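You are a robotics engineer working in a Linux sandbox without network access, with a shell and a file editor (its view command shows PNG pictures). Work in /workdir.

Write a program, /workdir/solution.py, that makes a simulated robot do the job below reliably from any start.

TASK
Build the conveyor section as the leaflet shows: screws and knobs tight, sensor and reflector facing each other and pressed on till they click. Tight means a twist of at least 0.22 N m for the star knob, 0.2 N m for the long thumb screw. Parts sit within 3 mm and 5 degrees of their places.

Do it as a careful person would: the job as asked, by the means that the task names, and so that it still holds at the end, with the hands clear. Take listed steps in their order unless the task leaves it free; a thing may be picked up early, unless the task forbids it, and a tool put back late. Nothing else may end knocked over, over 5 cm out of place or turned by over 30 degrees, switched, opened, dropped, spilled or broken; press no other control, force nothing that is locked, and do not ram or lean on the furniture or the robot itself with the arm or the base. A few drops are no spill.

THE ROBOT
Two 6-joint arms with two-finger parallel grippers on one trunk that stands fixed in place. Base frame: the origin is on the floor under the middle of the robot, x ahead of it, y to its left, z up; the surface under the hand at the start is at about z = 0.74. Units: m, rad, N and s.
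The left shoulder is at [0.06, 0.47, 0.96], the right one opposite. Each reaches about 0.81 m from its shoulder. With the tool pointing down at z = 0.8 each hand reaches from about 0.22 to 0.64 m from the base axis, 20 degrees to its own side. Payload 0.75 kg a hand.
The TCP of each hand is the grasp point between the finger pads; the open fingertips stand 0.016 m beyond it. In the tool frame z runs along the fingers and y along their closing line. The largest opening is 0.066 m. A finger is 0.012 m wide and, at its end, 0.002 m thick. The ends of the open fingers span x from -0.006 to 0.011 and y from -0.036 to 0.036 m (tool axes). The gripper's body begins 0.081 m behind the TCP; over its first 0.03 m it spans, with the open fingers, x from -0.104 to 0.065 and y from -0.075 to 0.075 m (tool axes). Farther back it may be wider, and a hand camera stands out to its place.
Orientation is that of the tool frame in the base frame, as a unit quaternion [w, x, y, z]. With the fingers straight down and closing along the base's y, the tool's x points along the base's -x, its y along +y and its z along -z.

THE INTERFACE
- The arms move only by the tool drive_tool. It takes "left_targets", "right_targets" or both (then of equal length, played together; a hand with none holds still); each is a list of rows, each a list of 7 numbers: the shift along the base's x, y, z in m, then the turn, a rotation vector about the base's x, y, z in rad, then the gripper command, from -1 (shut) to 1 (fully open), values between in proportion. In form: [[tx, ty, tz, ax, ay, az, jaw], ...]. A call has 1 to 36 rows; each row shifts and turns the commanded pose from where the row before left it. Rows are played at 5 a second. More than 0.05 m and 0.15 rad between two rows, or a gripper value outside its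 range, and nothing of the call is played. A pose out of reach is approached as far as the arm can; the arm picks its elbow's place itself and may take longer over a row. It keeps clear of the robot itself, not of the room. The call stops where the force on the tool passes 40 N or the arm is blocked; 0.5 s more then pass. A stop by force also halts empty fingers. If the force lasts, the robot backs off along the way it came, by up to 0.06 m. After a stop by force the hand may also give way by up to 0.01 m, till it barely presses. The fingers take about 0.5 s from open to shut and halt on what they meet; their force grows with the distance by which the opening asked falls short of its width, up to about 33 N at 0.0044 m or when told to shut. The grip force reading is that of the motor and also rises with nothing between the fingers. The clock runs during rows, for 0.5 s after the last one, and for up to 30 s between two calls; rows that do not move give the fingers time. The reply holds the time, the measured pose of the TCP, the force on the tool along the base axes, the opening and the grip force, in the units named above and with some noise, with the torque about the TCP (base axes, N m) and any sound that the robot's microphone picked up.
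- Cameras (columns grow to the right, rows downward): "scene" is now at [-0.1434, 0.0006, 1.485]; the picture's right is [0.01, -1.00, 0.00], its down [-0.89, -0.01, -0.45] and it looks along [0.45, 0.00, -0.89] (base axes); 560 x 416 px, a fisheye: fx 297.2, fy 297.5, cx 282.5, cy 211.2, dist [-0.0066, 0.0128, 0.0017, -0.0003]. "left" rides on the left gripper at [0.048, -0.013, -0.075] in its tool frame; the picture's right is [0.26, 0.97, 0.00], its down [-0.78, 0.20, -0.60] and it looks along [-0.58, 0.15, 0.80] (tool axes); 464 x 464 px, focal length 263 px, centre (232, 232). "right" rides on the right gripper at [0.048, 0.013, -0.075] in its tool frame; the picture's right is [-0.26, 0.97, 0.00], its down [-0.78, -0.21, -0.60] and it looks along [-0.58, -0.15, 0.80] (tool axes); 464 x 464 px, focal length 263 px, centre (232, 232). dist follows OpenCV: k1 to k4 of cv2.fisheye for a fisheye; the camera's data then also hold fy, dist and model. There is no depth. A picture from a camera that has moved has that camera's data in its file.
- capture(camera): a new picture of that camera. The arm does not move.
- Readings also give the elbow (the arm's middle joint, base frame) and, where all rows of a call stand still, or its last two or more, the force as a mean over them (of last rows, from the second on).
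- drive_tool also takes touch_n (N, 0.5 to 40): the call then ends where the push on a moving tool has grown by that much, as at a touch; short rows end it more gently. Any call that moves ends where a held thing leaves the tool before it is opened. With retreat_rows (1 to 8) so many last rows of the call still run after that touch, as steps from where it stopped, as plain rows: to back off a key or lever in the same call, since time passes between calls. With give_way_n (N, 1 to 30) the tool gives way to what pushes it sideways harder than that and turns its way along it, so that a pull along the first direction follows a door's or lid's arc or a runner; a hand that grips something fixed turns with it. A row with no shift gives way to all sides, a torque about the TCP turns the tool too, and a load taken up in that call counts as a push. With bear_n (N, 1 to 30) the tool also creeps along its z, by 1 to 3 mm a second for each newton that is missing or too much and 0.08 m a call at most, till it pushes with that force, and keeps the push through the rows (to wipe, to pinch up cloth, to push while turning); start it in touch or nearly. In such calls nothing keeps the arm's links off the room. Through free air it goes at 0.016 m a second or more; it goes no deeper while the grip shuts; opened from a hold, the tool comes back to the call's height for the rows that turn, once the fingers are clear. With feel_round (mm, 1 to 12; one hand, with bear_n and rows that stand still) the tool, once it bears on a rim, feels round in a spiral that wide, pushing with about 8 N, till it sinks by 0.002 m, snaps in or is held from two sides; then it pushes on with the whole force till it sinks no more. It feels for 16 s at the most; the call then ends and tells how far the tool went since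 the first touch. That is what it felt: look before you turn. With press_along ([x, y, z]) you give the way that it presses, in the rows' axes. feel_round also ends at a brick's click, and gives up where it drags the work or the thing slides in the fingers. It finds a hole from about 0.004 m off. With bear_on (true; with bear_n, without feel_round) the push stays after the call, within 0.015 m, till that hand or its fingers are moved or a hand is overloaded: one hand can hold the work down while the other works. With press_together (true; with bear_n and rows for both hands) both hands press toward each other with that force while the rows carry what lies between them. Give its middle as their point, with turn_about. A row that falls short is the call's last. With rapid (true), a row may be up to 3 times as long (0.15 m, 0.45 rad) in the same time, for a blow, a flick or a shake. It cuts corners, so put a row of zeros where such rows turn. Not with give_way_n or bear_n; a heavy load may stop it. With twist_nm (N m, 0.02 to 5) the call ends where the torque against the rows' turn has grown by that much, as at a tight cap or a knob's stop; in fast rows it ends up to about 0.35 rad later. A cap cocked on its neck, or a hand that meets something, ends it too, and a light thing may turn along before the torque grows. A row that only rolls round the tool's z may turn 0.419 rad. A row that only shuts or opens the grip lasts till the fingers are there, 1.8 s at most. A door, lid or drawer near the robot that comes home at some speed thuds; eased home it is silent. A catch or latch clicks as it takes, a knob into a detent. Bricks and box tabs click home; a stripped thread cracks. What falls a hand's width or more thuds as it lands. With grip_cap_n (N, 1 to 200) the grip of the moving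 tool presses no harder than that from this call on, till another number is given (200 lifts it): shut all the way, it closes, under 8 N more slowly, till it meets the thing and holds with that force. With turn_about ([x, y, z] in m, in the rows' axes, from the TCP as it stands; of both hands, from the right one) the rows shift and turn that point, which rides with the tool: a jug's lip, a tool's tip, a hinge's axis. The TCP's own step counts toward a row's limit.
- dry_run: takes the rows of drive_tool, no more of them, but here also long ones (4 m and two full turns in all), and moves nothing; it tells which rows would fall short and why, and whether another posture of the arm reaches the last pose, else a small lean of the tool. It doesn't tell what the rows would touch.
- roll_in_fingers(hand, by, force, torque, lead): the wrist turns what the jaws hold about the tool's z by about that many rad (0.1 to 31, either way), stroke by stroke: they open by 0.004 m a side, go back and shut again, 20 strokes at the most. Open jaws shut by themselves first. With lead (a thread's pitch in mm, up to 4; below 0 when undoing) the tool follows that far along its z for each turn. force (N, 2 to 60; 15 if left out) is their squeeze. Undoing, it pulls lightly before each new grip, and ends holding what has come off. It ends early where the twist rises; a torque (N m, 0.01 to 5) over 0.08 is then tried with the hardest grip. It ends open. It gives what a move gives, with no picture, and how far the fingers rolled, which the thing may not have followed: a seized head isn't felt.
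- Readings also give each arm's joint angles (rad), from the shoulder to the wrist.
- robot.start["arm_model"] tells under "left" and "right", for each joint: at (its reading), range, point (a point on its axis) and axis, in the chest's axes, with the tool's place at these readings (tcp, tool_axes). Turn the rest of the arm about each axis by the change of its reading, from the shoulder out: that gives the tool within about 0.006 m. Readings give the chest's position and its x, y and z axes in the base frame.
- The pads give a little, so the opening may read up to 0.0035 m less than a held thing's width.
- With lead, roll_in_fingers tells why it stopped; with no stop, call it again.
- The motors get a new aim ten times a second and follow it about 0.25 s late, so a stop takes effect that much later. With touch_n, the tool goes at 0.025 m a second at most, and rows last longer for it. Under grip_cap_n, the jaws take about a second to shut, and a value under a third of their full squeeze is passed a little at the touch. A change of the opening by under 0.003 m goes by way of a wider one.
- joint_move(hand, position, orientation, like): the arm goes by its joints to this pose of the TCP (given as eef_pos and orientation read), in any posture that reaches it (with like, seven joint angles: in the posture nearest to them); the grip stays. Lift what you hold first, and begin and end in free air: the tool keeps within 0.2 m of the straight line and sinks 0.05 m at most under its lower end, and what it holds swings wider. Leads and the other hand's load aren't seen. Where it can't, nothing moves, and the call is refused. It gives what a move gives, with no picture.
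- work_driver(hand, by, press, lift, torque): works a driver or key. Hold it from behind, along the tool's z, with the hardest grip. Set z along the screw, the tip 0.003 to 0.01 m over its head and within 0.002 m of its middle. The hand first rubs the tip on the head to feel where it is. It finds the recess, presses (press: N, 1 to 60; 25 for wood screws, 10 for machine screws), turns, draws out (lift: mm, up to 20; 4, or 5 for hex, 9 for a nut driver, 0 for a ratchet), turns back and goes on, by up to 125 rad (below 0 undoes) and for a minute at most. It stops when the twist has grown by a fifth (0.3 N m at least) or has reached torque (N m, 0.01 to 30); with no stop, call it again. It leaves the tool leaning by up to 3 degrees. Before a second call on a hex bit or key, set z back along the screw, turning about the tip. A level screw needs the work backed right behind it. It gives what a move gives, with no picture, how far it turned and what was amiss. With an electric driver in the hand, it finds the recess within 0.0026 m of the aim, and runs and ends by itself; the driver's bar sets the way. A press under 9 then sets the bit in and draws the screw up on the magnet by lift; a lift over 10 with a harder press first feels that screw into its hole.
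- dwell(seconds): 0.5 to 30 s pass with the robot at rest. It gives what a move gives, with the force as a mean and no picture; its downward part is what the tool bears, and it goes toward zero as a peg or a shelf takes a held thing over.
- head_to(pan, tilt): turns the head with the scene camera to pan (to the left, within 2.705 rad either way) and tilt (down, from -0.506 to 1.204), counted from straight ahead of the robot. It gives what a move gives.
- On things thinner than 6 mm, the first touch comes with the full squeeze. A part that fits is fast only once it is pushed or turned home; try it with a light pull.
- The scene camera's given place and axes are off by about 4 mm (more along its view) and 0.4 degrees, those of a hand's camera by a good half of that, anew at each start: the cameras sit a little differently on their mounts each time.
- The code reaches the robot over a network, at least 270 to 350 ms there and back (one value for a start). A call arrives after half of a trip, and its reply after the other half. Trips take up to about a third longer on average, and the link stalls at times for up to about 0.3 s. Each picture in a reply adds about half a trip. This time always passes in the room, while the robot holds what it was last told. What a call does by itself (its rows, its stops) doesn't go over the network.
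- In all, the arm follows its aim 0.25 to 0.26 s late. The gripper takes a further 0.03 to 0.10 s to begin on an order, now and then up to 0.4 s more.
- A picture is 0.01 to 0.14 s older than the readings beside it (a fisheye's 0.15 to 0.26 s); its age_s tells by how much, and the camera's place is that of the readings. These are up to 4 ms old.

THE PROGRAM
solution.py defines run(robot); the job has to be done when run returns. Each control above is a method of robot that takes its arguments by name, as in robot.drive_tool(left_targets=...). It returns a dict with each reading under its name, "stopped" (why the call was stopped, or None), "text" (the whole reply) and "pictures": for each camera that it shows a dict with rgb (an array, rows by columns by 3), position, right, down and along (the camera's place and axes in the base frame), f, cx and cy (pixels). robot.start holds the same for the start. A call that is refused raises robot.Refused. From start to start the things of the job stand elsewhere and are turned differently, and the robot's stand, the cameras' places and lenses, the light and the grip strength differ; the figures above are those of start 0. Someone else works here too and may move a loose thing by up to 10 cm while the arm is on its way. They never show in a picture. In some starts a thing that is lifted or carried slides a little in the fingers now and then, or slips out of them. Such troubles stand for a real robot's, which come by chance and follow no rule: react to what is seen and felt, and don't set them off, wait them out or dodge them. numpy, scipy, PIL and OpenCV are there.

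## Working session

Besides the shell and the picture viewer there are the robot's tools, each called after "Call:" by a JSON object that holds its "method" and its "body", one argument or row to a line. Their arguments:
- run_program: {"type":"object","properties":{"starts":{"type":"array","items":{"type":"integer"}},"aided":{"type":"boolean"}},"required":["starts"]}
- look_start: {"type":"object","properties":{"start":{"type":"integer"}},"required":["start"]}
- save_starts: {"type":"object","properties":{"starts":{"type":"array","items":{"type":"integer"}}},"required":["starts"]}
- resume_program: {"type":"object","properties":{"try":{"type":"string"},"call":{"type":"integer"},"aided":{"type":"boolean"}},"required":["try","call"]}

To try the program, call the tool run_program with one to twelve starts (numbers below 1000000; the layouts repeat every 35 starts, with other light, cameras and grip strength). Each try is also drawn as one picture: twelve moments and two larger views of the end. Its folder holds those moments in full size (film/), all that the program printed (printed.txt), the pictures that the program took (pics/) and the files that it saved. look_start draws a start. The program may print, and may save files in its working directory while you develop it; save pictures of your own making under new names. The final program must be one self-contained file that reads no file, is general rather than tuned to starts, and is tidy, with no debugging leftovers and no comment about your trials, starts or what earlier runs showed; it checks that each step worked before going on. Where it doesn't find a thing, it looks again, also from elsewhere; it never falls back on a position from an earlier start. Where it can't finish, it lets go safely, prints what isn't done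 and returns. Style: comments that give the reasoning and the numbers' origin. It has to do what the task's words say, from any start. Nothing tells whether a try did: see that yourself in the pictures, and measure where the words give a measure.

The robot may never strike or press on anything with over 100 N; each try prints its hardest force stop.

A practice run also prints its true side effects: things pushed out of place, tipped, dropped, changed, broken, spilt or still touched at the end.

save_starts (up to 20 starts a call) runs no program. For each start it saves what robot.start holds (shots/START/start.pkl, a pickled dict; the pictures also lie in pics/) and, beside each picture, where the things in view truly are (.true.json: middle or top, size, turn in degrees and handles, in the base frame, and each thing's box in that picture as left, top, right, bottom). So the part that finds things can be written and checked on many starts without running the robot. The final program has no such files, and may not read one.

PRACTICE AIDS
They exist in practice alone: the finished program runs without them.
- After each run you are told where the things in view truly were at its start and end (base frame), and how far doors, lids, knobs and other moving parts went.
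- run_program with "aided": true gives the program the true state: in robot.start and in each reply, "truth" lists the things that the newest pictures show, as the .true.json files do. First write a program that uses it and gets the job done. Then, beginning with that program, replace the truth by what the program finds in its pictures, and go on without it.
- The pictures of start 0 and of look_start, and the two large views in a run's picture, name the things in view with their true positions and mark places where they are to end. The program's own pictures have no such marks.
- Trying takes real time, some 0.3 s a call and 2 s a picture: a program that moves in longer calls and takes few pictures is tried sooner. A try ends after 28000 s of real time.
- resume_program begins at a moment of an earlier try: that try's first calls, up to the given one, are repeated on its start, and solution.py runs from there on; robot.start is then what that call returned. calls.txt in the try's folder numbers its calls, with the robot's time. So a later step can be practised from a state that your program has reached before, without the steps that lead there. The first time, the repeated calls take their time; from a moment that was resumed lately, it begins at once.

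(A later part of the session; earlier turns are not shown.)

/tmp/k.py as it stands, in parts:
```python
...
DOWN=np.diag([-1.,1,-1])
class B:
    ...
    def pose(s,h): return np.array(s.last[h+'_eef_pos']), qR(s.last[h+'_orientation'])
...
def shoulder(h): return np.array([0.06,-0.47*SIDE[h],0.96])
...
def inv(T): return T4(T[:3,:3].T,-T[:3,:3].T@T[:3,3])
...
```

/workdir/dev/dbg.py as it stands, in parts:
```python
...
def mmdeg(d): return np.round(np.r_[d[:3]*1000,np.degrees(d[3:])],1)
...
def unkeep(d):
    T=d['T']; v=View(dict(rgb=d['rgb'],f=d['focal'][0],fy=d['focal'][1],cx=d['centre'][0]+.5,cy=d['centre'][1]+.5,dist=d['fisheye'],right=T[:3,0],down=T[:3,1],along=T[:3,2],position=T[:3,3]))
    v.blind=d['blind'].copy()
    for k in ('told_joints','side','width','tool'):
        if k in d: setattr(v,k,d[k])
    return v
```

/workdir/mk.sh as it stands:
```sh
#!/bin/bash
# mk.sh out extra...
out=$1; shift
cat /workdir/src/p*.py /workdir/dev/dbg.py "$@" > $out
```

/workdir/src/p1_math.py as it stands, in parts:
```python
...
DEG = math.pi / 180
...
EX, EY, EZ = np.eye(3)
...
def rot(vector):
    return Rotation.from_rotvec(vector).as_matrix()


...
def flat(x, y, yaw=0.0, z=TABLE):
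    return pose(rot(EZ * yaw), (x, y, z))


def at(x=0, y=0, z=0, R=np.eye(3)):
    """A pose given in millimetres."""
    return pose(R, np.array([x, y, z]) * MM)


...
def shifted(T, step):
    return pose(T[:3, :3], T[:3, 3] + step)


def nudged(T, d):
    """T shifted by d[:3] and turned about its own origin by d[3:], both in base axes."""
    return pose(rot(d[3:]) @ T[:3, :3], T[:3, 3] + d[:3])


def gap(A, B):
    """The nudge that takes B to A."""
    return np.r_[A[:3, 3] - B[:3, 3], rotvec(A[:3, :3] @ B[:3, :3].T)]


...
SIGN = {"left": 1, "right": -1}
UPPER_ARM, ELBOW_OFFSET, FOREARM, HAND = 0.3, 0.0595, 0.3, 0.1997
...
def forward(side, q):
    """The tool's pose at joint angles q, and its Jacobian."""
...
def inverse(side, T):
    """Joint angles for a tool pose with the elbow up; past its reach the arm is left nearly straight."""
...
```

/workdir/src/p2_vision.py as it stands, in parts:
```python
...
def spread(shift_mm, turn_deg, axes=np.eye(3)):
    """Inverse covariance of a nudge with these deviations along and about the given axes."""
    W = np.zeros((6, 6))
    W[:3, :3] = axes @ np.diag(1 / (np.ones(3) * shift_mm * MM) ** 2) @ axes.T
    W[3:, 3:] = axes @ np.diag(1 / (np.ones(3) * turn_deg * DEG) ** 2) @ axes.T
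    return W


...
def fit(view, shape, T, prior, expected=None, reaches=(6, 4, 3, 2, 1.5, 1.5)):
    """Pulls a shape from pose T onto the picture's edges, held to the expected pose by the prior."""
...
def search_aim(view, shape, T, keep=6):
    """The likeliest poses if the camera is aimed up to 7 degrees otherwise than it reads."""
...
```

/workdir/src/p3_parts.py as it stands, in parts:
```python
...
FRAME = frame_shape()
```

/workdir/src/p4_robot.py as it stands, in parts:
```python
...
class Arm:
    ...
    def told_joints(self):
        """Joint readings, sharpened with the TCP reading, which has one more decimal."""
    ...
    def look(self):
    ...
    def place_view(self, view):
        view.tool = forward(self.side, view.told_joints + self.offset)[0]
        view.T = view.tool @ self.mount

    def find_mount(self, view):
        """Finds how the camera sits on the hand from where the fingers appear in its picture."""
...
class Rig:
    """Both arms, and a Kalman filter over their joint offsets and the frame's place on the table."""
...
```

Call:
{"method": "run_program", "body": {
  "starts": [0,3,12],
  "aided": true
}}

```text
start 0: the program ran to its end; ended at 227 s after 112 calls; force stops 0; side effects: none; picture: runs/010_start0/film.png
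truly, at the start (base frame, m): conveyor frame middle [0.506, 0.044, 0.785], turned -96.0 degrees; short steel roller middle [0.325, 0.304, 0.762], turned -67.0 degrees; short steel roller middle [0.371, 0.324, 0.762], turned -67.0 degrees; short steel roller middle [0.417, 0.344, 0.762], turned -67.0 degrees; short steel roller middle [0.462, 0.364, 0.762], turned -67.0 degrees; short steel roller middle [0.694, 0.317, 0.754], turned 123.0 degrees; short steel roller middle [0.554, 0.404, 0.762], turned -67.0 degrees; guide rail middle [0.298, 0.031, 0.751], turned 94.0 degrees; guide rail middle [0.368, 0.058, 0.751], turned -90.0 degrees; end stop middle [0.541, -0.259, 0.762], turned -83.0 degrees; star knob middle [0.361, -0.209, 0.752], turned -5.0 degrees; star knob middle [0.422, -0.508, 0.752], turned 144.0 degrees; long thumb screw middle [0.29, -0.29, 0.749], turned 13.0 degrees; long thumb screw middle [0.351, -0.382, 0.749], turned -19.0 degrees; light sensor middle [0.294, -0.438, 0.76], turned -78.0 degrees; reflector middle [0.553, -0.386, 0.76], turned 31.0 degrees
truly, at the end (base frame, m): conveyor frame middle [0.506, 0.044, 0.785], turned -96.0 degrees; short steel roller middle [0.325, 0.304, 0.762], turned -67.0 degrees; short steel roller middle [0.371, 0.324, 0.762], turned -67.0 degrees; short steel roller middle [0.417, 0.344, 0.762], turned -67.0 degrees; short steel roller middle [0.462, 0.364, 0.762], turned -67.0 degrees; short steel roller middle [0.694, 0.317, 0.754], turned 123.0 degrees; short steel roller middle [0.554, 0.404, 0.762], turned -67.0 degrees; guide rail middle [0.298, 0.031, 0.751], turned 94.0 degrees; guide rail middle [0.368, 0.058, 0.751], turned -90.0 degrees; end stop middle [0.541, -0.259, 0.762], turned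 -83.0 degrees; star knob middle [0.361, -0.209, 0.752], turned -5.0 degrees; star knob middle [0.422, -0.508, 0.752], turned 144.0 degrees; long thumb screw middle [0.29, -0.29, 0.749], turned 13.0 degrees; long thumb screw middle [0.351, -0.382, 0.749], turned -19.0 degrees; light sensor middle [0.294, -0.438, 0.76], turned -78.0 degrees; reflector middle [0.553, -0.386, 0.76], turned 31.0 degrees

start 3: the program ran to its end; ended at 245 s after 125 calls; force stops 0; side effects: none; picture: runs/010_start3/film.png
truly, at the start (base frame, m): conveyor frame middle [0.504, 0.14, 0.785], turned -92.0 degrees; short steel roller middle [0.37, 0.48, 0.762], turned -104.0 degrees; short steel roller middle [0.418, 0.468, 0.762], turned -104.0 degrees; short steel roller middle [0.467, 0.455, 0.762], turned -104.0 degrees; short steel roller middle [0.515, 0.443, 0.762], turned -104.0 degrees; short steel roller middle [0.564, 0.431, 0.762], turned -104.0 degrees; short steel roller middle [0.612, 0.418, 0.762], turned -104.0 degrees; guide rail middle [0.291, 0.254, 0.751], turned -91.0 degrees; guide rail middle [0.341, 0.065, 0.751], turned -87.0 degrees; end stop middle [0.562, -0.238, 0.762], turned 6.0 degrees; star knob middle [0.372, -0.178, 0.752], turned -98.0 degrees; star knob middle [0.499, -0.336, 0.752], turned -4.0 degrees; long thumb screw middle [0.308, -0.246, 0.75], turned -104.0 degrees; long thumb screw middle [0.442, -0.156, 0.749], turned -142.0 degrees; light sensor middle [0.281, -0.028, 0.76], turned -180.0 degrees; reflector middle [0.322, -0.349, 0.76], turned -122.0 degrees
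truly, at the end (base frame, m): conveyor frame middle [0.504, 0.14, 0.785], turned -92.0 degrees; short steel roller middle [0.37, 0.48, 0.762], turned -104.0 degrees; short steel roller middle [0.418, 0.468, 0.762], turned -104.0 degrees; short steel roller middle [0.467, 0.455, 0.762], turned -104.0 degrees; short steel roller middle [0.515, 0.443, 0.762], turned -104.0 degrees; short steel roller middle [0.564, 0.431, 0.762], turned -104.0 degrees; short steel roller middle [0.612, 0.418, 0.762], turned -104.0 degrees; guide rail middle [0.291, 0.254, 0.751], turned -91.0 degrees; guide rail middle [0.341, 0.065, 0.751], turned -87.0 degrees; end stop middle [0.562, -0.238, 0.762], turned 6.0 degrees; star knob middle [0.372, -0.178, 0.752], turned -98.0 degrees; star knob middle [0.499, -0.336, 0.752], turned -4.0 degrees; long thumb screw middle [0.308, -0.246, 0.75], turned -104.0 degrees; long thumb screw middle [0.442, -0.156, 0.749], turned -142.0 degrees; light sensor middle [0.281, -0.028, 0.76], turned -180.0 degrees; reflector middle [0.322, -0.349, 0.76], turned -122.0 degrees

start 12: the program crashed; ended at 117 s after 56 calls; force stops 0; side effects: none; picture: runs/010_start12/film.png
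truly, at the start (base frame, m): conveyor frame middle [0.586, 0.138, 0.785], turned -86.0 degrees; short steel roller middle [0.359, 0.526, 0.762], turned -99.0 degrees; short steel roller middle [0.408, 0.518, 0.762], turned -99.0 degrees; short steel roller middle [0.458, 0.51, 0.762], turned -99.0 degrees; short steel roller middle [0.507, 0.502, 0.762], turned -99.0 degrees; short steel roller middle [0.722, 0.455, 0.754], turned 136.0 degrees; short steel roller middle [0.606, 0.487, 0.762], turned -99.0 degrees; guide rail middle [0.351, 0.114, 0.751], turned -96.0 degrees; guide rail middle [0.432, 0.167, 0.751], turned -93.0 degrees; end stop middle [0.606, -0.103, 0.762], turned -89.0 degrees; star knob middle [0.717, -0.158, 0.752], turned -81.0 degrees; star knob middle [0.491, -0.121, 0.752], turned -72.0 degrees; long thumb screw middle [0.321, -0.097, 0.749], turned -37.0 degrees; long thumb screw middle [0.432, -0.299, 0.749], turned 119.0 degrees; light sensor middle [0.365, -0.187, 0.76], turned 62.0 degrees; reflector middle [0.552, -0.302, 0.76], turned 176.0 degrees
truly, at the end (base frame, m): conveyor frame middle [0.586, 0.138, 0.785], turned -86.0 degrees; short steel roller middle [0.359, 0.526, 0.762], turned -99.0 degrees; short steel roller middle [0.408, 0.518, 0.762], turned -99.0 degrees; short steel roller middle [0.458, 0.51, 0.762], turned -99.0 degrees; short steel roller middle [0.507, 0.502, 0.762], turned -99.0 degrees; short steel roller middle [0.722, 0.455, 0.754], turned 136.0 degrees; short steel roller middle [0.606, 0.487, 0.762], turned -99.0 degrees; guide rail middle [0.351, 0.114, 0.751], turned -96.0 degrees; guide rail middle [0.432, 0.167, 0.751], turned -93.0 degrees; end stop middle [0.606, -0.103, 0.762],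 turned -89.0 degrees; star knob middle [0.717, -0.158, 0.752], turned -81.0 degrees; star knob middle [0.491, -0.121, 0.752], turned -72.0 degrees; long thumb screw middle [0.321, -0.097, 0.749], turned -37.0 degrees; long thumb screw middle [0.432, -0.299, 0.749], turned 119.0 degrees; light sensor middle [0.365, -0.187, 0.76], turned 62.0 degrees; reflector middle [0.552, -0.302, 0.76], turned 176.0 degrees
Traceback (most recent call last):
  File "solution.py", line 850, in run
    calibrate(rig,a); say(a.side,np.degrees(a.offset),mmdeg(gap(a.mount,a.told_mount)),'frame',rig.frame[:2,3]*1000,np.degrees(heading(rig.frame)),t['centre'],t['yaw'])
    ~~~~~~~~~^^^^^^^
  File "solution.py", line 811, in calibrate
    raise Trouble(f"the {arm.side} hand camera could not make out the frame")
<run_path>.Trouble: the right hand camera could not make out the frame
```

```bash
cd /workdir; head -24 runs/010_start0/log.txt; grep -v move runs/010_start3/log.txt;  grep -v move runs/010_start12/log.txt; cat runs/010_start*/log.txt | grep move | sed 's/[][]/ /g' | awk '{a+=$2*$2+$3*$3+$4*$4; b+=$8*$8+$9*$9+$10*$10; n++} END{print sqrt(a/n), sqrt(b/n), n}'
```

```text
  15.9 frame left score 0.71 n 865 [-5.8 -1.5  2.2 -0.7 -0.1 -1.2]
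  20.3 frame left score 0.70 n 688 [-0.1 -1.1  0.5 -0.1 -0.1  0. ]
  26.9 frame left score 0.75 n 751 [ 0.1  0.5 -0.2 -0.1 -0.1 -0.1]
  30.1 frame left score 0.74 n 616 [-0.1 -0.2  0.1  0.   0.   0. ]
left [ 0.23  0.    0.17  0.53  0.45 -0.41] [-0.7 -2.  -0.4  0.1  0.  -0.1] frame [505.41  46.58] -95.6430333116127 [0.506, 0.044, 0.785] -96.0
  move [-0.5  1.4  0.6  0.2  0.1  0.2] [ 0.3  0.1 -0.   0.1 -0.   0.1] [ 0.06  0.43 -2.34 -2.09  1.61 -0.6 ]
  move [ 0.5  0.9 -0.9  0.5  0.2  0.1] [-0.5  0.6 -0.   0.1 -0.1 -0.1] [ 0.43  0.35 -0.27 -1.42  0.75 -0.82]
  move [-0.2 -0.1 -0.5 -0.4 -0.2  0.4] [-0.6 -0.1 -0.3  0.   0.2  0.1] [ 1.07  0.56 -0.25 -1.42  2.48 -0.12]
  move [ 0.4 -0.5  1.9 -0.1 -0.4  0.1] [-0.9  1.   0.5  0.4  0.2  0.1] [ 0.45  0.81 -1.71 -1.09  1.49 -0.1 ]
  move [ 0.1 -0.9 -0.3  0.1 -0.1 -0.3] [ 0.2 -0.8  0.5 -0.1 -0.2 -0. ] [ 0.25  0.86 -1.25 -1.02 -0.61 -0.65]
  move [-1.1 -0.9  0.1 -0.2 -0.1 -0.1] [-0.6 -0.4  0.2  0.   0.1  0.3] [-1.04  0.81 -1.56 -1.09  0.52 -0.29]
  90.8 frame right score 0.83 n 780 [-11.5   4.3   1.6   2.2   2.6   0.2]
  95.2 frame right score 0.82 n 695 [-2.1  0.3 -1.3 -0.3  0.3  0.3]
 101.2 frame right score 0.80 n 757 [-0.5  0.7  0.4  0.2 -0.  -0. ]
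 105.3 frame right score 0.80 n 644 [ 0.2  0.3 -0.1  0.1  0.  -0. ]
right [ 1.42  0.7  -0.67 -3.57  0.04  0.91] [ 0.9  0.2 -3.   0.1  0.  -0. ] frame [504.5  45.2] -95.37159904409648 [0.506, 0.044, 0.785] -96.0
  move [-0.1 -0.6  1.1 -0.3  0.1  0.1] [0.1 0.4 0.4 0.  0.1 0. ] [-1.08 -1.15 -2.25 -2.13 -0.9  -1.69]
  move [-0.6  0.4 -1.6 -0.2  0.1  0.1] [ 0.2  0.6  0.   0.3  0.2 -0.1] [-0.1  -1.07 -1.6  -1.81 -1.34 -1.57]
  move [ 0.4 -0.2 -0.6 -0.2 -0.1 -0.1] [ 0.4 -0.2 -0.6 -0.2 -0.1 -0.1] [ 0.03 -1.02 -0.84 -1.58 -1.68 -1.7 ]
  move [-0.9 -0.6 -1.6  0.   0.1 -0. ] [-0.6 -0.2 -0.4 -0.   0.2 -0.1] [-0.82 -0.67 -0.21 -1.41 -0.88 -1.46]
  move [-0.2  0.2 -1.2  0.2  0.2 -0.1] [ 0.1  0.5  0.3  0.2 -0.1  0.2] [-0.95 -0.64  1.16 -1.21 -0.98 -1.48]
  move [ 0.2 -0.4  0.2 -0.3 -0.1  0.3] [ 0.2 -0.4  0.2 -0.3 -0.1  0.3] [-0.73 -0.57  1.16 -1.21 -0.42 -1.4 ]
  move [ 0.5 -1.3  0.1 -0.1 -0.2  0.2] [ 0.5 -0.4  0.3 -0.1 -0.2  0.2] [-2.07 -0.22 -1.12 -0.3  -0.05 -1.36]
  move [ 0.1 -0.8 -0.4  0.1  0.1 -0.3] [ 0.3  0.3  0.5  0.2  0.  -0.2] [-3.6   0.01 -2.07 -0.15 -0.02 -1.35]
  15.3 frame left score 0.70 n 854 [-14.2   9.6  -3.3   0.2   2.4  -1.3]
  19.3 frame left score 0.65 n 702 [-0.6 -1.8 -0.1 -0.2 -0.1 -0.1]
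  25.3 frame left score 0.70 n 746 [ 0.   0.7 -0.1 -0.1 -0.1 -0.1]
  28.7 frame left score 0.72 n 667 [-0.1 -0.  -0.1 -0.  -0.   0. ]
left [-0.6   0.05  0.23  1.68 -2.08 -1.12] [ 0.5  0.3 -0.5  0.   0.  -0.1] frame [508.95 141.16] -92.1709198916938 [0.504, 0.14, 0.785] -92.0
  88.2 frame right score 0.63 n 817 [-7.9 -6.6 -0.4 -0.8  0.7  1.5]
  92.6 frame right score 0.63 n 731 [-2.  -1.1 -2.7 -0.4  0.2  0.3]
  98.3 frame right score 0.63 n 756 [-1.3  1.9  0.8  0.4  0.   0.2]
 102.5 frame right score 0.60 n 671 [-0.3 -0.1 -0.7  0.1  0.1 -0. ]
right [-0.03  0.94 -1.11 -0.41 -0.82  1.05] [ 1.5 -2.4 -4.1 -0.1 -0.   0. ] frame [509.32 140.95] -91.55112513155127 [0.504, 0.14, 0.785] -92.0
  15.7 frame left score 0.69 n 809 [-21.2  27.  -16.8   1.8   5.9   1.4]
  20.0 frame left score 0.69 n 721 [ 2.2 -3.4  2.5 -0.4 -0.7 -0.3]
  26.2 frame left score 0.72 n 747 [ 1.3 -2.8  0.8 -0.3  0.   0.1]
  29.4 frame left score 0.72 n 688 [1.2 0.1 0.2 0.  0.  0.1]
left [-0.88 -0.06 -0.3   1.1  -5.53  2.08] [ 1.2  1.3  1.7 -0.  -0.  -0. ] frame [608.48 131.9 ] -86.52600154151718 [0.586, 0.138, 0.785] -86.0
  91.5 frame right score 0.47 n 880 [-16.8  17.9   6.4  -1.6  -3.2   6.3]
  95.9 frame right score 0.52 n 700 [-15.7  11.7  -2.3  -1.7  -4.    5.5]
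 101.8 frame right score 0.25 n 751 [-4.8  5.4 -0.7  0.2  0.1  1.4]
 106.1 frame right score 0.16 n 749 [-0.3  1.1  0.3 -0.   0.1  0.3]
 109.4 frame right score 0.51 n 766 [ 1.5  4.4  6.5  0.6 -0.9  0.2]
 113.7 frame right score 0.42 n 852 [-0.   1.2  2.6  0.2 -0.4  0. ]
 116.6 frame right score 0.50 n 929 [ 1.7  0.2  2.5  0.2 -0.3 -0.3]
7.46356 5.95257 48
```

```bash
cd /workdir; cat > dev/c1.py <<'E'
import json
# gather frame sightings with finger-calibrated mounts -> dev/c1.pkl
class Rb:
    def capture(s,camera): return {'pictures':{camera:s.pic}}
obs=[]
def tru(s):
    t=json.load(open(f'shots/{s}/pics/000_scene.true.json')); t=t if isinstance(t,list) else t.get('things',t)
    o=[o for o in t if o['name']=='conveyor frame'][0]; return flat(*o['centre'][:2],o['yaw']*DEG)
for s,run in ((0,7),(1,7),(3,7),(7,7),(12,10)):
    rb=Rb(); rb.start=pickle.load(open(f'shots/{s}/start.pkl','rb')); rig=Rig(rb); F=tru(s); views=[]
    if run==7:
        for rd,cp in pickle.load(open(f'runs/007_start{s}/log.pkl','rb'))[1:]:
            h=list(cp['pictures'])[0]; rb.pic=cp['pictures'][h]; rig.last=rd; v=rig.arms[h].look(); v.F=np.r_[rd[h+'_wrist_force'],rd[h+'_ft_torque']]; views.append(v)
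    if s in (0,3,12):
        for d in pickle.load(open(f'runs/010_start{s}/log.pkl','rb')):
            if d['what']=='frame': v=unkeep(d); v.F=None; views.append(v)
    for h,a in rig.arms.items():
        Ms=[]
        for v in views:
            if v.side==h and a.find_mount(v): Ms.append(gap(a.mount,a.told_mount))
        print(s,h,mmdeg(np.mean(Ms,0)),np.round(np.std(Ms,0)*[1e3,1e3,1e3,57,57,57],2)); a.mount=nudged(a.told_mount,np.median(Ms,0))
        for v in views:
            if v.side!=h: continue
            a.place_view(v); pr=spread(30,8)
            f=max([fit(v,FRAME,T,pr,F,(8,6,4,3,2,1.5,1.5)) for T in search_aim(v,FRAME,F)],key=lambda f:f.score)
            f=fit(v,FRAME,f.T,pr,None,(2,1.5,1,1))
            R6=np.kron(np.eye(2),v.T[:3,:3])
            if f.score>0.45: obs.append(dict(s=s,h=h,q=v.told_joints,M=a.mount,seen=inv(v.T)@f.T,S=R6.T@f.sureness@R6,F=F,score=f.score,force=v.F))
print(len(obs),np.round([o['score'] for o in obs],2)); print(np.sqrt(np.diag(np.linalg.inv(obs[0]['S'])))*[1e3,1e3,1e3,57,57,57])
pickle.dump(obs,open('dev/c1.pkl','wb'))
E
./mk.sh /tmp/k.py dev/c1.py; time python3 /tmp/k.py
```

```text
0 left [-0.7 -2.  -0.4  0.1 -0.  -0.1] [0.02 0.04 0.04 0.01 0.02 0.02]
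0 right [ 0.9  0.2 -3.1  0.1  0.  -0. ] [0.02 0.04 0.05 0.01 0.01 0.02]
1 left [ 0.5  0.1 -0.8 -0.  -0.  -0. ] [1.38 1.09 1.46 0.03 0.04 0.03]
1 right [-0.5 -1.1  0.6  0.1 -0.   0. ] [0.08 0.11 0.18 0.04 0.01 0.03]
3 left [ 0.5  0.3 -0.6  0.1 -0.  -0.1] [0.05 0.05 0.09 0.02 0.02 0.03]
3 right [ 1.5 -2.3 -4.  -0.  -0.   0. ] [0.08 0.16 0.23 0.02 0.02 0.03]
7 left [ 1.5 -0.2 -2.3 -0.2  0.1  0.1] [0.04 0.03 0.05 0.02 0.02 0.02]
7 right [-3.1  1.7 -0.7 -0.   0.   0. ] [0.02 0.03 0.04 0.01 0.01 0.02]
12 left [ 1.4  1.3  2.4 -0.1  0.  -0. ] [0.15 0.02 0.75 0.02 0.03 0.01]
12 right [ 1.2 -0.8 -0.7  0.2  0.   0. ] [0.03 0.04 0.05 0.01 0.02 0.02]
99 [0.74 0.76 0.73 0.73 0.81 0.76 0.68 0.73 0.77 0.71 0.7  0.75 0.74 0.83 0.8  0.8  0.8  0.85 0.8  0.81 0.82 0.81 0.83 0.82 0.8  0.8  0.55 0.56 0.58 0.59 0.58 0.61 0.62
 0.59 0.59 0.63 0.64 0.62 0.62 0.6  0.63 0.61 0.63 0.61 0.71 0.71 0.71 0.71 0.72 0.67 0.74 0.68 0.71 0.7  0.65 0.71 0.72 0.66 0.63 0.63 0.59 0.63 0.63 0.6  0.66 0.62
 0.63 0.64 0.65 0.61 0.74 0.76 0.74 0.8  0.78 0.7  0.78 0.77 0.74 0.81 0.81 0.8  0.8  0.79 0.77 0.79 0.82 0.83 0.69 0.69 0.74 0.72 0.77 0.79 0.76 0.74 0.76 0.79 0.79]
[0.08 0.1  0.16 0.12 0.1  0.06]
real	1m15.106s
user	1m11.316s
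sys	0m3.028s
```

```bash
cd /workdir; cat > dev/c2.py <<'E'
obs=pickle.load(open('dev/c1.pkl','rb')); keys=sorted({(o['s'],o['h']) for o in obs}); ss=sorted({o['s'] for o in obs})
def grav(h,q):
    T,J=forward(h,q); w=T[:3,3]-HAND*T[:3,2]; sh=shoulder(h)
    el=sh+rot(EZ*q[0])@rot(EY*q[1])@[ELBOW_OFFSET,0,UPPER_ARM]; P=[sh,sh,el,w,w,w]; A=J[3:].T; tau=np.zeros(6)
    for k,m,c in [(1,0.79,sh+(el-sh)*0.7),(2,0.74,el+(w-el)*0.55),(4,0.12,w+T[:3,2]*0.04),(5,0.6,w+T[:3,2]*0.11)]:
        for j in range(k+1): tau[j]+=A[j]@np.cross(c-P[j],[0,0,-9.81*m])
    return tau
for o in obs: o['g']=grav(o['h'],o['q'])
def fk2(h,q,dl):
    links=((2,(0,0,0)),(1,(ELBOW_OFFSET,0,UPPER_ARM+dl[0])),(1,(0,0,FOREARM+dl[1])),(2,(0,0,0)),(1,(0,0,0)),(2,(0,0,HAND+dl[2])))
    R,p=np.eye(3),shoulder(h)
    for a,(ax,l) in zip(q,links):
        c,s=math.cos(a),math.sin(a); R=R@([[c,-s,0],[s,c,0],[0,0,1]] if ax==2 else [[c,0,s],[0,1,0],[-s,0,c]]); p=p+R@l
    return pose(R,p)
groups=dict(off=(6,0.05),mrot=(3,0.004),mpos=(3,0.0005),link=(3,0.003),base=(3,0.003),tilt=(2,0.005),grav=(6,0.01),gain=(6,0.01))
def solve(use,verbose=False):
    sl={};n=0;sg=[]
    for g in use: sl[g]=slice(n,n+groups[g][0]); n+=groups[g][0]; sg+=[groups[g][1]]*groups[g][0]
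    sg=np.array(sg+[0.0004,0.0004,0.005]); ALL=[]
    for kk in keys:
        O=[o for o in obs if (o['s'],o['h'])==kk]
        def res(x,raw=False):
            G=lambda g: x[sl[g]] if g in sl else np.zeros(groups[g][0]); E=[]
            for o in O:
                T=fk2(o['h'],o['q']+G('off')+G('grav')*o['g']+G('gain')*(o['q']-[0,0.3,1.3,0,1.4,0]),G('link')); sh=shoulder(o['h'])
                T=pose(rot(np.r_[G('tilt'),0]),sh+G('base'))@pose(p=-sh)@T
                tip=np.array([0,0,0.016]); M=pose(rot(G('mrot')),tip+G('mpos'))@pose(p=-tip)@o['M']
                F=nudged(o['F'],np.r_[x[-3:-1],0,0,0,x[-1]]); Ts=F@inv(o['seen'])@inv(M); c=at(0,0,60)
                E.append(gap(Ts@c,T@c)*[1e3,1e3,1e3,57.3,57.3,57.3])
            E=np.array(E); return E if raw else np.r_[(E/[0.4,0.4,0.4,0.1,0.1,0.1]).ravel(),x/sg]
        x=np.zeros(n+3)
        for it in range(3):
            r=res(x); J=np.stack([(res(x+1e-6*e)-r)/1e-6 for e in np.eye(n+3)],1); x=x-np.linalg.lstsq(J,r,rcond=None)[0]
        E=res(x,True); ALL.append(E)
        if verbose: print(kk,len(O),np.round(np.sqrt((E**2).mean(0)),2),{g:np.round(x[sl[g]]*(57.3 if g in('off','mrot','tilt','grav') else 1000),2).tolist() for g in use})
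    E=np.vstack(ALL); print(use,np.round(np.sqrt((E**2).mean(0)),2))
solve(['off'])
for g in list(groups)[1:]: solve(['off',g])
solve(['off','mrot'],True)
solve(list(groups))
E
./mk.sh /tmp/k.py dev/c2.py; time python3 /tmp/k.py
```

```text
['off'] [0.8  0.79 0.81 0.14 0.23 0.12]
['off', 'mrot'] [0.68 0.72 0.8  0.13 0.21 0.11]
['off', 'mpos'] [0.7  0.75 0.77 0.13 0.22 0.13]
['off', 'link'] [0.51 0.51 0.64 0.12 0.21 0.08]
['off', 'base'] [0.46 0.48 0.57 0.12 0.21 0.07]
['off', 'tilt'] [0.78 0.7  0.67 0.13 0.22 0.13]
['off', 'grav'] [0.84 0.66 0.55 0.13 0.23 0.12]
['off', 'gain'] [0.65 0.55 0.63 0.14 0.22 0.1 ]
(0, 'left') 13 [0.23 0.32 0.44 0.06 0.11 0.05] {'off': [0.01, 0.18, -0.05, 0.65, 0.42, -0.71], 'mrot': [0.01, 0.06, -0.0]}
(0, 'right') 13 [0.26 0.4  0.34 0.06 0.07 0.04] {'off': [1.24, 0.55, -0.32, -3.56, -0.24, 0.65], 'mrot': [0.1, 0.12, 0.0]}
(1, 'left') 9 [0.84 0.6  0.92 0.1  0.32 0.14] {'off': [0.06, 0.5, -0.89, -0.17, 1.05, -3.37], 'mrot': [0.2, -0.18, -0.02]}
(1, 'right') 9 [1.   0.72 1.39 0.16 0.37 0.09] {'off': [1.63, 0.89, -0.8, -5.29, 1.26, 2.65], 'mrot': [0.14, 0.07, 0.02]}
(3, 'left') 13 [0.61 0.61 0.52 0.11 0.2  0.1 ] {'off': [-1.11, -0.11, 0.58, 1.81, -2.29, -1.58], 'mrot': [-0.08, -0.06, -0.01]}
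(3, 'right') 13 [0.46 0.54 0.96 0.16 0.18 0.1 ] {'off': [0.34, 0.14, 0.39, -0.67, -1.4, 1.03], 'mrot': [-0.07, 0.0, 0.01]}
(7, 'left') 9 [0.51 0.54 0.52 0.08 0.08 0.04] {'off': [-0.71, 0.67, -1.04, 2.63, 2.13, 2.98], 'mrot': [0.05, 0.37, 0.02]}
(7, 'right') 9 [0.36 0.79 0.57 0.11 0.06 0.1 ] {'off': [0.95, 1.35, -1.8, -3.76, 1.4, 2.24], 'mrot': [0.05, 0.26, 0.01]}
(12, 'left') 4 [2.11 2.36 1.84 0.39 0.42 0.3 ] {'off': [-1.62, -2.57, 3.57, 1.25, -5.3, 2.01], 'mrot': [-0.01, -1.48, 0.01]}
(12, 'right') 7 [0.21 0.18 0.3  0.09 0.07 0.1 ] {'off': [-1.44, 0.31, -0.6, 2.72, 1.94, 4.42], 'mrot': [0.03, 0.17, 0.03]}
['off', 'mrot'] [0.68 0.72 0.8  0.13 0.21 0.11]
['off', 'mrot', 'mpos', 'link', 'base', 'tilt', 'grav', 'gain'] [0.38 0.29 0.31 0.09 0.14 0.06]
real	0m7.500s
user	0m7.553s
sys	0m0.047s
```

```bash
cd /workdir; cat > dev/c3.py <<'E'
exec(open('dev/c2.py').read().split('groups=')[0])
for kk in [(12,'left'),(1,'left'),(1,'right'),(3,'left')]:
    O=[o for o in obs if (o['s'],o['h'])==kk]; prev=None; print(kk)
    for o in O:
        Ts=o['F']@inv(o['seen'])@inv(o['M']); T,J=forward(o['h'],o['q']); d=gap(Ts,T); dq=inverse(o['h'],Ts)-o['q']
        print(mmdeg(d),'dq',np.round(np.degrees(dq),1),'q',np.round(o['q'],1),'g',np.round(o['g'][1:5],2), '' if prev is None else ''.join('+' if a>0 else '-' for a in o['q']-prev)); prev=o['q']
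E
./mk.sh /tmp/k.py dev/c3.py; python3 /tmp/k.py
```

```text
(12, 'left')
[ -9.6 -10.8   8.8  -1.9  -5.9  -2.5] dq [-2.2 -4.7  7.   2.  -8.2 -0.1] q [-0.6  0.5  1.2  0.   1.3 -0. ] g [ 7.14  3.49 -0.01  0.18] 
[-13.2 -15.4   8.1  -2.7  -4.   -4.8] dq [-2.2 -3.8  5.7  2.1 -7.  -0.9] q [-0.7  0.5  1.4  0.4  1.   0.5] g [ 6.99  3.31 -0.22  0.13] -+++-+
[-7.4 -7.   5.2 -0.6 -6.5 -0.6] dq [ -1.7  -7.6  13.    1.7 -11.4   2.4] q [-0.4  0.8  0.7 -0.3  1.5 -0.8] g [8.45 3.37 0.21 0.06] ++--+-
[-9.6 -9.7  5.6 -2.  -6.  -2.4] dq [ -1.8  -7.5  13.5   1.5 -12.1   0.6] q [-0.6  0.9  0.7 -0.   1.5 -0. ] g [8.66 3.38 0.01 0.07] -+++-+
(1, 'left')
[ 0.8 -0.8 -0.9 -0.8  1.   3.6] dq [-0.   0.6 -1.1 -0.   1.  -3.7] q [-1.1  0.5  1.3  0.3  0.9 -0.6] g [ 7.4   3.47 -0.15  0.24] 
[-1.  -0.1 -1.1 -0.1  0.8  3.3] dq [-0.1  0.3 -0.4 -0.1  0.4 -3.4] q [-1.   0.8  0.6  0.   1.5 -1. ] g [ 8.51  3.42 -0.01  0.13] ++--+-
[-0.1  1.2  1.4  0.9  2.1  2.5] dq [ 0.2  1.8 -3.6 -0.6  2.6 -4. ] q [-0.5  1.   0.5 -0.5  1.7  1.1] g [ 8.89  3.26  0.31 -0.03] ++--++
[ 2.4  0.  -0.2 -0.7  2.7  2.9] dq [ 0.5  1.1 -2.2 -1.1  2.4 -2.7] q [-0.7  0.6  1.3 -0.2  0.9  0.7] g [7.84 3.45 0.09 0.27] --++--
[-1.3  1.8 -1.9 -0.6  0.4  3.3] dq [ 0.  -0.7  1.6 -0.1 -0.6 -3.5] q [-1.   0.8  0.6  0.2  1.5 -0.3] g [ 8.45  3.4  -0.11  0.12] -+-++-
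[-0.3  1.2 -0.7 -0.9  1.4  3.2] dq [ 0.1 -0.   0.1 -0.3  0.2 -3.4] q [-0.9  0.7  1.   0.   1.  -0.9] g [ 8.32  3.56 -0.02  0.29] +-+---
[-0.5 -1.  -1.8 -0.2  1.5  3.2] dq [-0.1  0.3 -0.1 -0.2  0.  -3.4] q [-0.9  0.4  1.4 -0.2  1.1  0.7] g [6.8  3.48 0.13 0.21] +-+-++
[-1.9 -0.5 -0.8 -0.3  0.7  3.4] dq [-0.2 -0.   0.2  0.1  0.1 -3.7] q [-0.8  0.6  1.1 -0.   1.2 -0.9] g [7.65 3.43 0.01 0.14] ++-++-
[ 0.1  0.3 -0.1 -0.7  0.4  3.8] dq [ 0.   0.6 -1.2 -0.2  1.2 -3.6] q [-1.   0.8  0.9  0.3  1.2  0.6] g [ 8.53  3.39 -0.19  0.11] -+-+++
(1, 'right')
[ 2.   0.6 -5.7 -4.3 -2.4  0.5] dq [ 1.7  1.4 -1.4 -5.5  1.2  2.5] q [ 0.7  0.4  1.3  0.1  1.1 -0.7] g [ 7.03  3.43 -0.04  0.18] 
[-0.2  0.7 -7.3 -4.4 -1.7  1.7] dq [ 1.8  1.5 -1.8 -5.6  1.6  2.7] q [ 0.7  0.4  1.6  0.3  0.9 -0.9] g [ 6.45  3.22 -0.13  0.15] --++--
[ 3.9  2.8  1.  -3.9 -3.3 -0.7] dq [ 1.7  2.2 -3.2 -5.4  2.6  2.2] q [ 0.9  0.6  1.  -0.2  1.3  1.4] g [7.83 3.44 0.15 0.13] ++--++
[ 2.7 -0.2 -5.2 -4.2 -2.7  0.2] dq [ 1.7  1.4 -1.4 -5.5  1.3  2.4] q [0.8 0.4 1.3 0.  1.2 0.3] g [ 7.05  3.45 -0.03  0.17] --++--
[ 4.7 -0.2  2.4 -3.  -4.5 -1.1] dq [ 1.5  1.3 -1.6 -5.4  1.4  2.2] q [ 1.   0.6  0.9 -0.3  1.6  0.7] g [ 7.81  3.31  0.19 -0.01] ++--++
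[ 3.5 -0.2 -7.9 -4.8 -0.5 -0.4] dq [ 1.2  4.1 -7.2 -4.6  5.2  2.8] q [0.7 0.8 0.8 0.3 1.4 0.5] g [ 8.44  3.47 -0.19  0.15] -+-+--
[ 3.4  2.1 -4.2 -2.6 -3.7  0.9] dq [ 1.4  1.3 -0.9 -5.5  0.7  2.2] q [ 1.1  0.4  1.5 -0.2  0.9  0. ] g [6.89 3.43 0.09 0.25] +-+---
[ 1.5 -0.1 -4.2 -5.3 -2.1 -0.9] dq [ 1.8  3.6 -6.4 -5.4  4.4  2.7] q [ 0.7  0.9  0.6  0.1  1.6 -0.8] g [ 8.77  3.32 -0.08  0.  ] -+-++-
[ 3.   2.7 -3.3 -3.1 -3.2  0.8] dq [ 1.5  1.4 -1.1 -5.6  1.   2.4] q [ 1.   0.3  1.6 -0.2  0.8  0.2] g [6.14 3.46 0.09 0.29] +-+--+
(3, 'left')
[-1.8 -4.6 -2.1 -0.3 -2.6  0.5] dq [-1.2 -1.1  2.3  1.9 -3.3 -1.8] q [-0.8  0.6  1.1 -0.   1.4  0.4] g [7.6  3.34 0.02 0.05] 
[-1.5 -5.9 -4.7  0.8 -3.2  1. ] dq [-1.4 -1.9  4.   2.1 -4.2 -2.2] q [-0.6  0.8  0.7 -0.   1.9 -0.1] g [ 8.1   3.12  0.02 -0.17] ++--+-
[-0.  -4.  -1.   0.4 -2.5  0.5] dq [-1.3 -0.8  1.5  2.1 -2.9 -2.2] q [-0.5  0.2  1.7 -0.1  1.1 -0.9] g [5.53 3.32 0.06 0.13] +-+---
[-2.1 -3.7 -1.2  0.1 -2.2  0.3] dq [-1.1 -0.6  1.6  1.8 -3.  -1.6] q [-0.7  0.4  1.6 -0.3  0.8  0.6] g [6.79 3.28 0.13 0.23] -+---+
[-1.8 -7.4  0.1 -0.7 -3.  -0.7] dq [-1.3 -0.9  2.1  2.2 -3.  -2.6] q [-0.8  0.6  1.2  0.4  1.3  0.2] g [ 7.59  3.3  -0.28  0.01] -+-++-
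[-1.8 -7.1 -0.3 -0.7 -2.5 -0.2] dq [-1.6 -0.3  0.9  2.2 -2.3 -2.6] q [-0.9  0.2  1.7  0.2  1.1 -1. ] g [ 5.53  3.27 -0.11  0.11] --+---
[-0.3 -7.3 -0.5 -0.  -2.6  0.1] dq [-1.2 -0.5  1.4  1.9 -2.5 -2.1] q [-0.7  0.8  0.9  0.2  1.4 -1.1] g [ 8.33  3.35 -0.13  0.06] ++-++-
[-1.2 -2.7 -0.2  0.4 -2.1  0.2] dq [-1.3 -0.6  1.2  2.1 -2.8 -2.1] q [-0.5  0.1  2.  -0.4  0.6 -0.7] g [5.03 3.01 0.12 0.22] +-+--+
[-0.4 -4.1 -0.1 -0.  -2.3  0.3] dq [-1.4 -0.5  1.   2.3 -2.3 -2.4] q [-0.7  0.   1.9 -0.1  1.   0.7] g [4.64 3.35 0.04 0.19] ---+++
[-0.8 -5.3 -0.3 -0.1 -2.4  0.3] dq [-1.3 -0.6  1.3  2.1 -2.6 -2.2] q [-0.7  0.2  1.6  0.   1.1 -0.1] g [ 5.77  3.43 -0.01  0.17] ++-++-
[-3.1 -8.3  1.2 -1.  -2.1 -1. ] dq [-1.4 -0.4  1.1  2.5 -2.1 -2.7] q [-0.8  0.2  1.8  0.5  0.8  0.4] g [ 5.55  3.19 -0.21  0.14] -+++-+
[ 0.9 -5.  -3.2  1.  -1.8  1.2] dq [-1.1 -0.5  1.2  1.7 -2.4 -1.7] q [-0.5  0.6  0.9 -0.3  1.5 -0.8] g [7.84 3.33 0.2  0.01] ++--+-
[ 0.4 -4.6 -1.8  0.3 -2.4  0.6] dq [-1.  -0.8  1.8  1.6 -2.8 -1.6] q [-0.6  0.8  0.9 -0.   1.5  0. ] g [ 8.19  3.29  0.02 -0.02] -+-+-+
```

```bash
cd /workdir; cat > dev/c4.py <<'E'
exec(open('dev/c2.py').read().split("solve(['off'])")[0])
groups.update(base=(3,0.03),link=(3,0.03),mpos=(3,0.03),mrot=(3,0.05))
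solve(['mpos','mrot']); solve(['off','mpos']); solve(['off','mpos','mrot']); solve(['off','link']);  solve(['off','base'],True); solve(['off','base','grav']);  solve(['off','base','mpos','mrot'])
E
./mk.sh /tmp/k.py dev/c4.py; python3 /tmp/k.py
```

```text
['mpos', 'mrot'] [1.37 1.63 2.05 1.12 1.11 0.6 ]
['off', 'mpos'] [0.61 0.75 0.73 0.13 0.22 0.15]
['off', 'mpos', 'mrot'] [0.54 0.6  0.71 0.12 0.21 0.11]
['off', 'link'] [0.51 0.51 0.64 0.12 0.21 0.08]
(0, 'left') 13 [0.24 0.23 0.28 0.06 0.11 0.04] {'off': [-0.35, -0.21, 0.25, 0.63, 0.55, -0.67], 'base': [4.76, 0.87, -1.82]}
(0, 'right') 13 [0.3  0.35 0.37 0.06 0.09 0.04] {'off': [0.5, 0.3, -0.09, -3.64, -0.12, 0.67], 'base': [-6.04, 7.24, -1.09]}
(1, 'left') 9 [0.67 0.71 0.8  0.1  0.39 0.12] {'off': [0.05, 0.13, -0.82, -0.26, 1.19, -3.43], 'base': [0.57, -0.36, -3.3]}
(1, 'right') 9 [0.85 0.58 0.74 0.14 0.4  0.09] {'off': [1.76, -0.21, 0.05, -5.37, 1.58, 2.54], 'base': [6.05, 4.75, -5.19]}
(3, 'left') 13 [0.45 0.67 0.45 0.1  0.19 0.08] {'off': [-0.8, 0.04, 0.14, 1.88, -2.1, -1.57], 'base': [-5.07, -0.2, -1.16]}
(3, 'right') 13 [0.42 0.48 0.9  0.16 0.17 0.1 ] {'off': [-0.6, -0.29, 0.42, -0.57, -1.05, 0.92], 'base': [-9.54, 7.43, -4.07]}
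(7, 'left') 9 [0.2  0.26 0.33 0.12 0.13 0.06] {'off': [-0.69, 0.25, -0.3, 2.59, 2.19, 2.9], 'base': [4.29, -4.02, 0.35]}
(7, 'right') 9 [0.52 0.54 0.53 0.1  0.12 0.07] {'off': [1.14, 0.67, -0.48, -3.71, 0.99, 2.12], 'base': [5.6, 1.82, 0.76]}
(12, 'left') 4 [0.53 0.54 0.51 0.26 0.19 0.04] {'off': [-0.6, -0.21, -0.01, 1.27, -5.73, 1.8], 'base': [-24.52, 2.22, 0.54]}
(12, 'right') 7 [0.1  0.12 0.16 0.04 0.04 0.02] {'off': [-0.74, -0.29, 0.42, 2.66, 1.74, 4.55], 'base': [9.92, -3.26, 0.06]}
['off', 'base'] [0.46 0.48 0.56 0.12 0.21 0.07]
['off', 'base', 'grav'] [0.46 0.46 0.52 0.1  0.2  0.08]
['off', 'base', 'mpos', 'mrot'] [0.41 0.38 0.52 0.09 0.18 0.07]
```

```bash
cd /workdir; cat > dev/c5.py <<'E'
exec(open('dev/c2.py').read().split("groups=")[0])
class Rb: pass
for use_play in (0,):
  for kk in keys:
    O=[o for o in obs if (o['s'],o['h'])==kk]; h=kk[1]
    def model(x,q): return shifted(forward(h,q+x[:6])[0],x[6:9])
    def res(x,raw=False):
        E=[];r=[]
        for o in O:
            F=nudged(o['F'],np.r_[0,0,0,0,0,x[9]]); C=model(x,o['q'])@o['M']; e=gap(C@o['seen'],F); R6=np.kron(np.eye(2),C[:3,:3])
            E.append(e*[1e3,1e3,1e3,57.3,57.3,57.3]); r.append(E[-1]/[0.4,0.4,0.4,0.15,0.15,0.1])
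        return np.array(E) if raw else np.r_[np.ravel(r),x/np.r_[[0.01]*3,[0.05]*3,[0.02]*3,0.005]]
    x=np.zeros(10)
    for it in range(3):
        r=res(x); J=np.stack([(res(x+1e-6*e)-r)/1e-6 for e in np.eye(10)],1); x=x-np.linalg.lstsq(J,r,rcond=None)[0]
    E=res(x,True); rb=Rb(); rb.start=pickle.load(open(f'shots/{kk[0]}/start.pkl','rb')); q0=Rig(rb).arms[h].told_joints()
    qs=[q0]+[inverse(h,pose(DOWN,p)) for p in ((0.4,0.2*SIGN[h],0.8),(0.45,0.45*SIGN[h],0.8))]
    print(kk,np.round(np.sqrt((E**2).mean(0)),2),np.round(np.degrees(x[:6]),1),np.round(x[6:9]*1e3),[mmdeg(gap(model(x,q),forward(h,q)[0]))[:3].tolist() for q in qs])
    if kk==(1,'left'): print(np.round(E,1))
E
./mk.sh /tmp/k.py dev/c5.py; python3 /tmp/k.py
```

```text
(0, 'left') [0.16 0.23 0.21 0.06 0.12 0.04] [-0.3 -0.2  0.2  0.6  0.6 -0.7] [ 4.  1. -2.] [[2.6, 2.9, -1.4], [1.9, 1.9, -1.2], [1.5, 0.3, -1.3]]
(0, 'right') [0.42 0.34 0.28 0.1  0.12 0.03] [ 0.4  0.3 -0.1 -3.6 -0.1  0.7] [-6.  8. -1.] [[1.7, 2.7, -2.5], [-1.9, 2.8, -2.7], [-5.5, 1.5, -2.6]]
(1, 'left') [0.39 0.53 0.55 0.11 0.41 0.12] [ 0.2  0.1 -0.7 -0.3  1.1 -3.1] [-0. -2. -3.] [[-0.8, 0.0, 0.2], [0.7, -1.3, -0.7], [0.6, -0.8, -0.8]]
[[-0.1  0.5 -0.1 -0.   0.1 -0.1]
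 [-0.4  1.   0.2  0.   0.3  0. ]
 [ 0.4 -0.8 -0.8 -0.1 -0.5  0. ]
 [ 0.6 -0.5 -0.4  0.  -0.9  0.2]
 [-0.4 -0.   0.7  0.1  0.3  0.2]
 [ 0.2 -0.3 -0.2  0.2  0.1  0. ]
 [-0.7  0.3  1.   0.1  0.2 -0.1]
 [ 0.1  0.3  0.1 -0.   0.4 -0. ]
 [ 0.2 -0.3 -0.6 -0.1  0.1 -0.2]]
(1, 'right') [0.45 0.31 0.58 0.15 0.4  0.11] [ 1.4  0.  -0.3 -5.3  1.7  2.4] [ 3.  7. -5.] [[6.7, -2.4, -2.5], [2.8, 1.4, -3.2], [-0.3, 2.4, -3.4]]
(3, 'left') [0.27 0.58 0.36 0.13 0.22 0.06] [-0.6  0.   0.1  1.8 -2.1 -1.5] [-5. -1. -1.] [[0.8, -4.2, -2.0], [-0.6, -5.1, -1.8], [0.8, -1.4, -1.7]]
(3, 'right') [0.42 0.76 0.7  0.18 0.23 0.11] [-0.4 -0.3  0.4 -0.5 -1.   1. ] [-7.  6. -4.] [[-2.1, 4.9, -4.0], [-3.0, 3.4, -3.4], [-5.4, 1.9, -3.5]]
(7, 'left') [0.49 0.49 0.31 0.11 0.16 0.07] [-0.6  0.4 -0.3  2.7  2.   2.8] [ 3. -5.  1.] [[3.4, 2.5, 0.6], [0.1, 1.2, -0.1], [-2.7, -1.7, 0.1]]
(7, 'right') [0.62 0.73 0.32 0.13 0.16 0.07] [ 0.6  0.3 -0.  -3.4  0.8  1.7] [ 3.  6. -0.] [[7.0, -0.6, -1.9], [2.9, -0.1, -2.2], [-0.6, 1.0, -1.9]]
(12, 'left') [0.35 0.72 0.5  0.32 0.13 0.04] [-0.2  0.1 -0.2  1.1 -5.9  2.2] [-27.   0.   2.] [[-9.5, -11.6, 3.2], [-9.8, -12.3, 3.4], [-5.8, 0.1, 3.4]]
(12, 'right') [0.17 0.12 0.17 0.04 0.04 0.02] [-0.6 -0.2  0.3  2.6  1.8  4.6] [11. -5.  0.] [[3.7, -8.2, 1.0], [3.6, -7.0, 0.9], [3.6, -2.3, 0.8]]
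```

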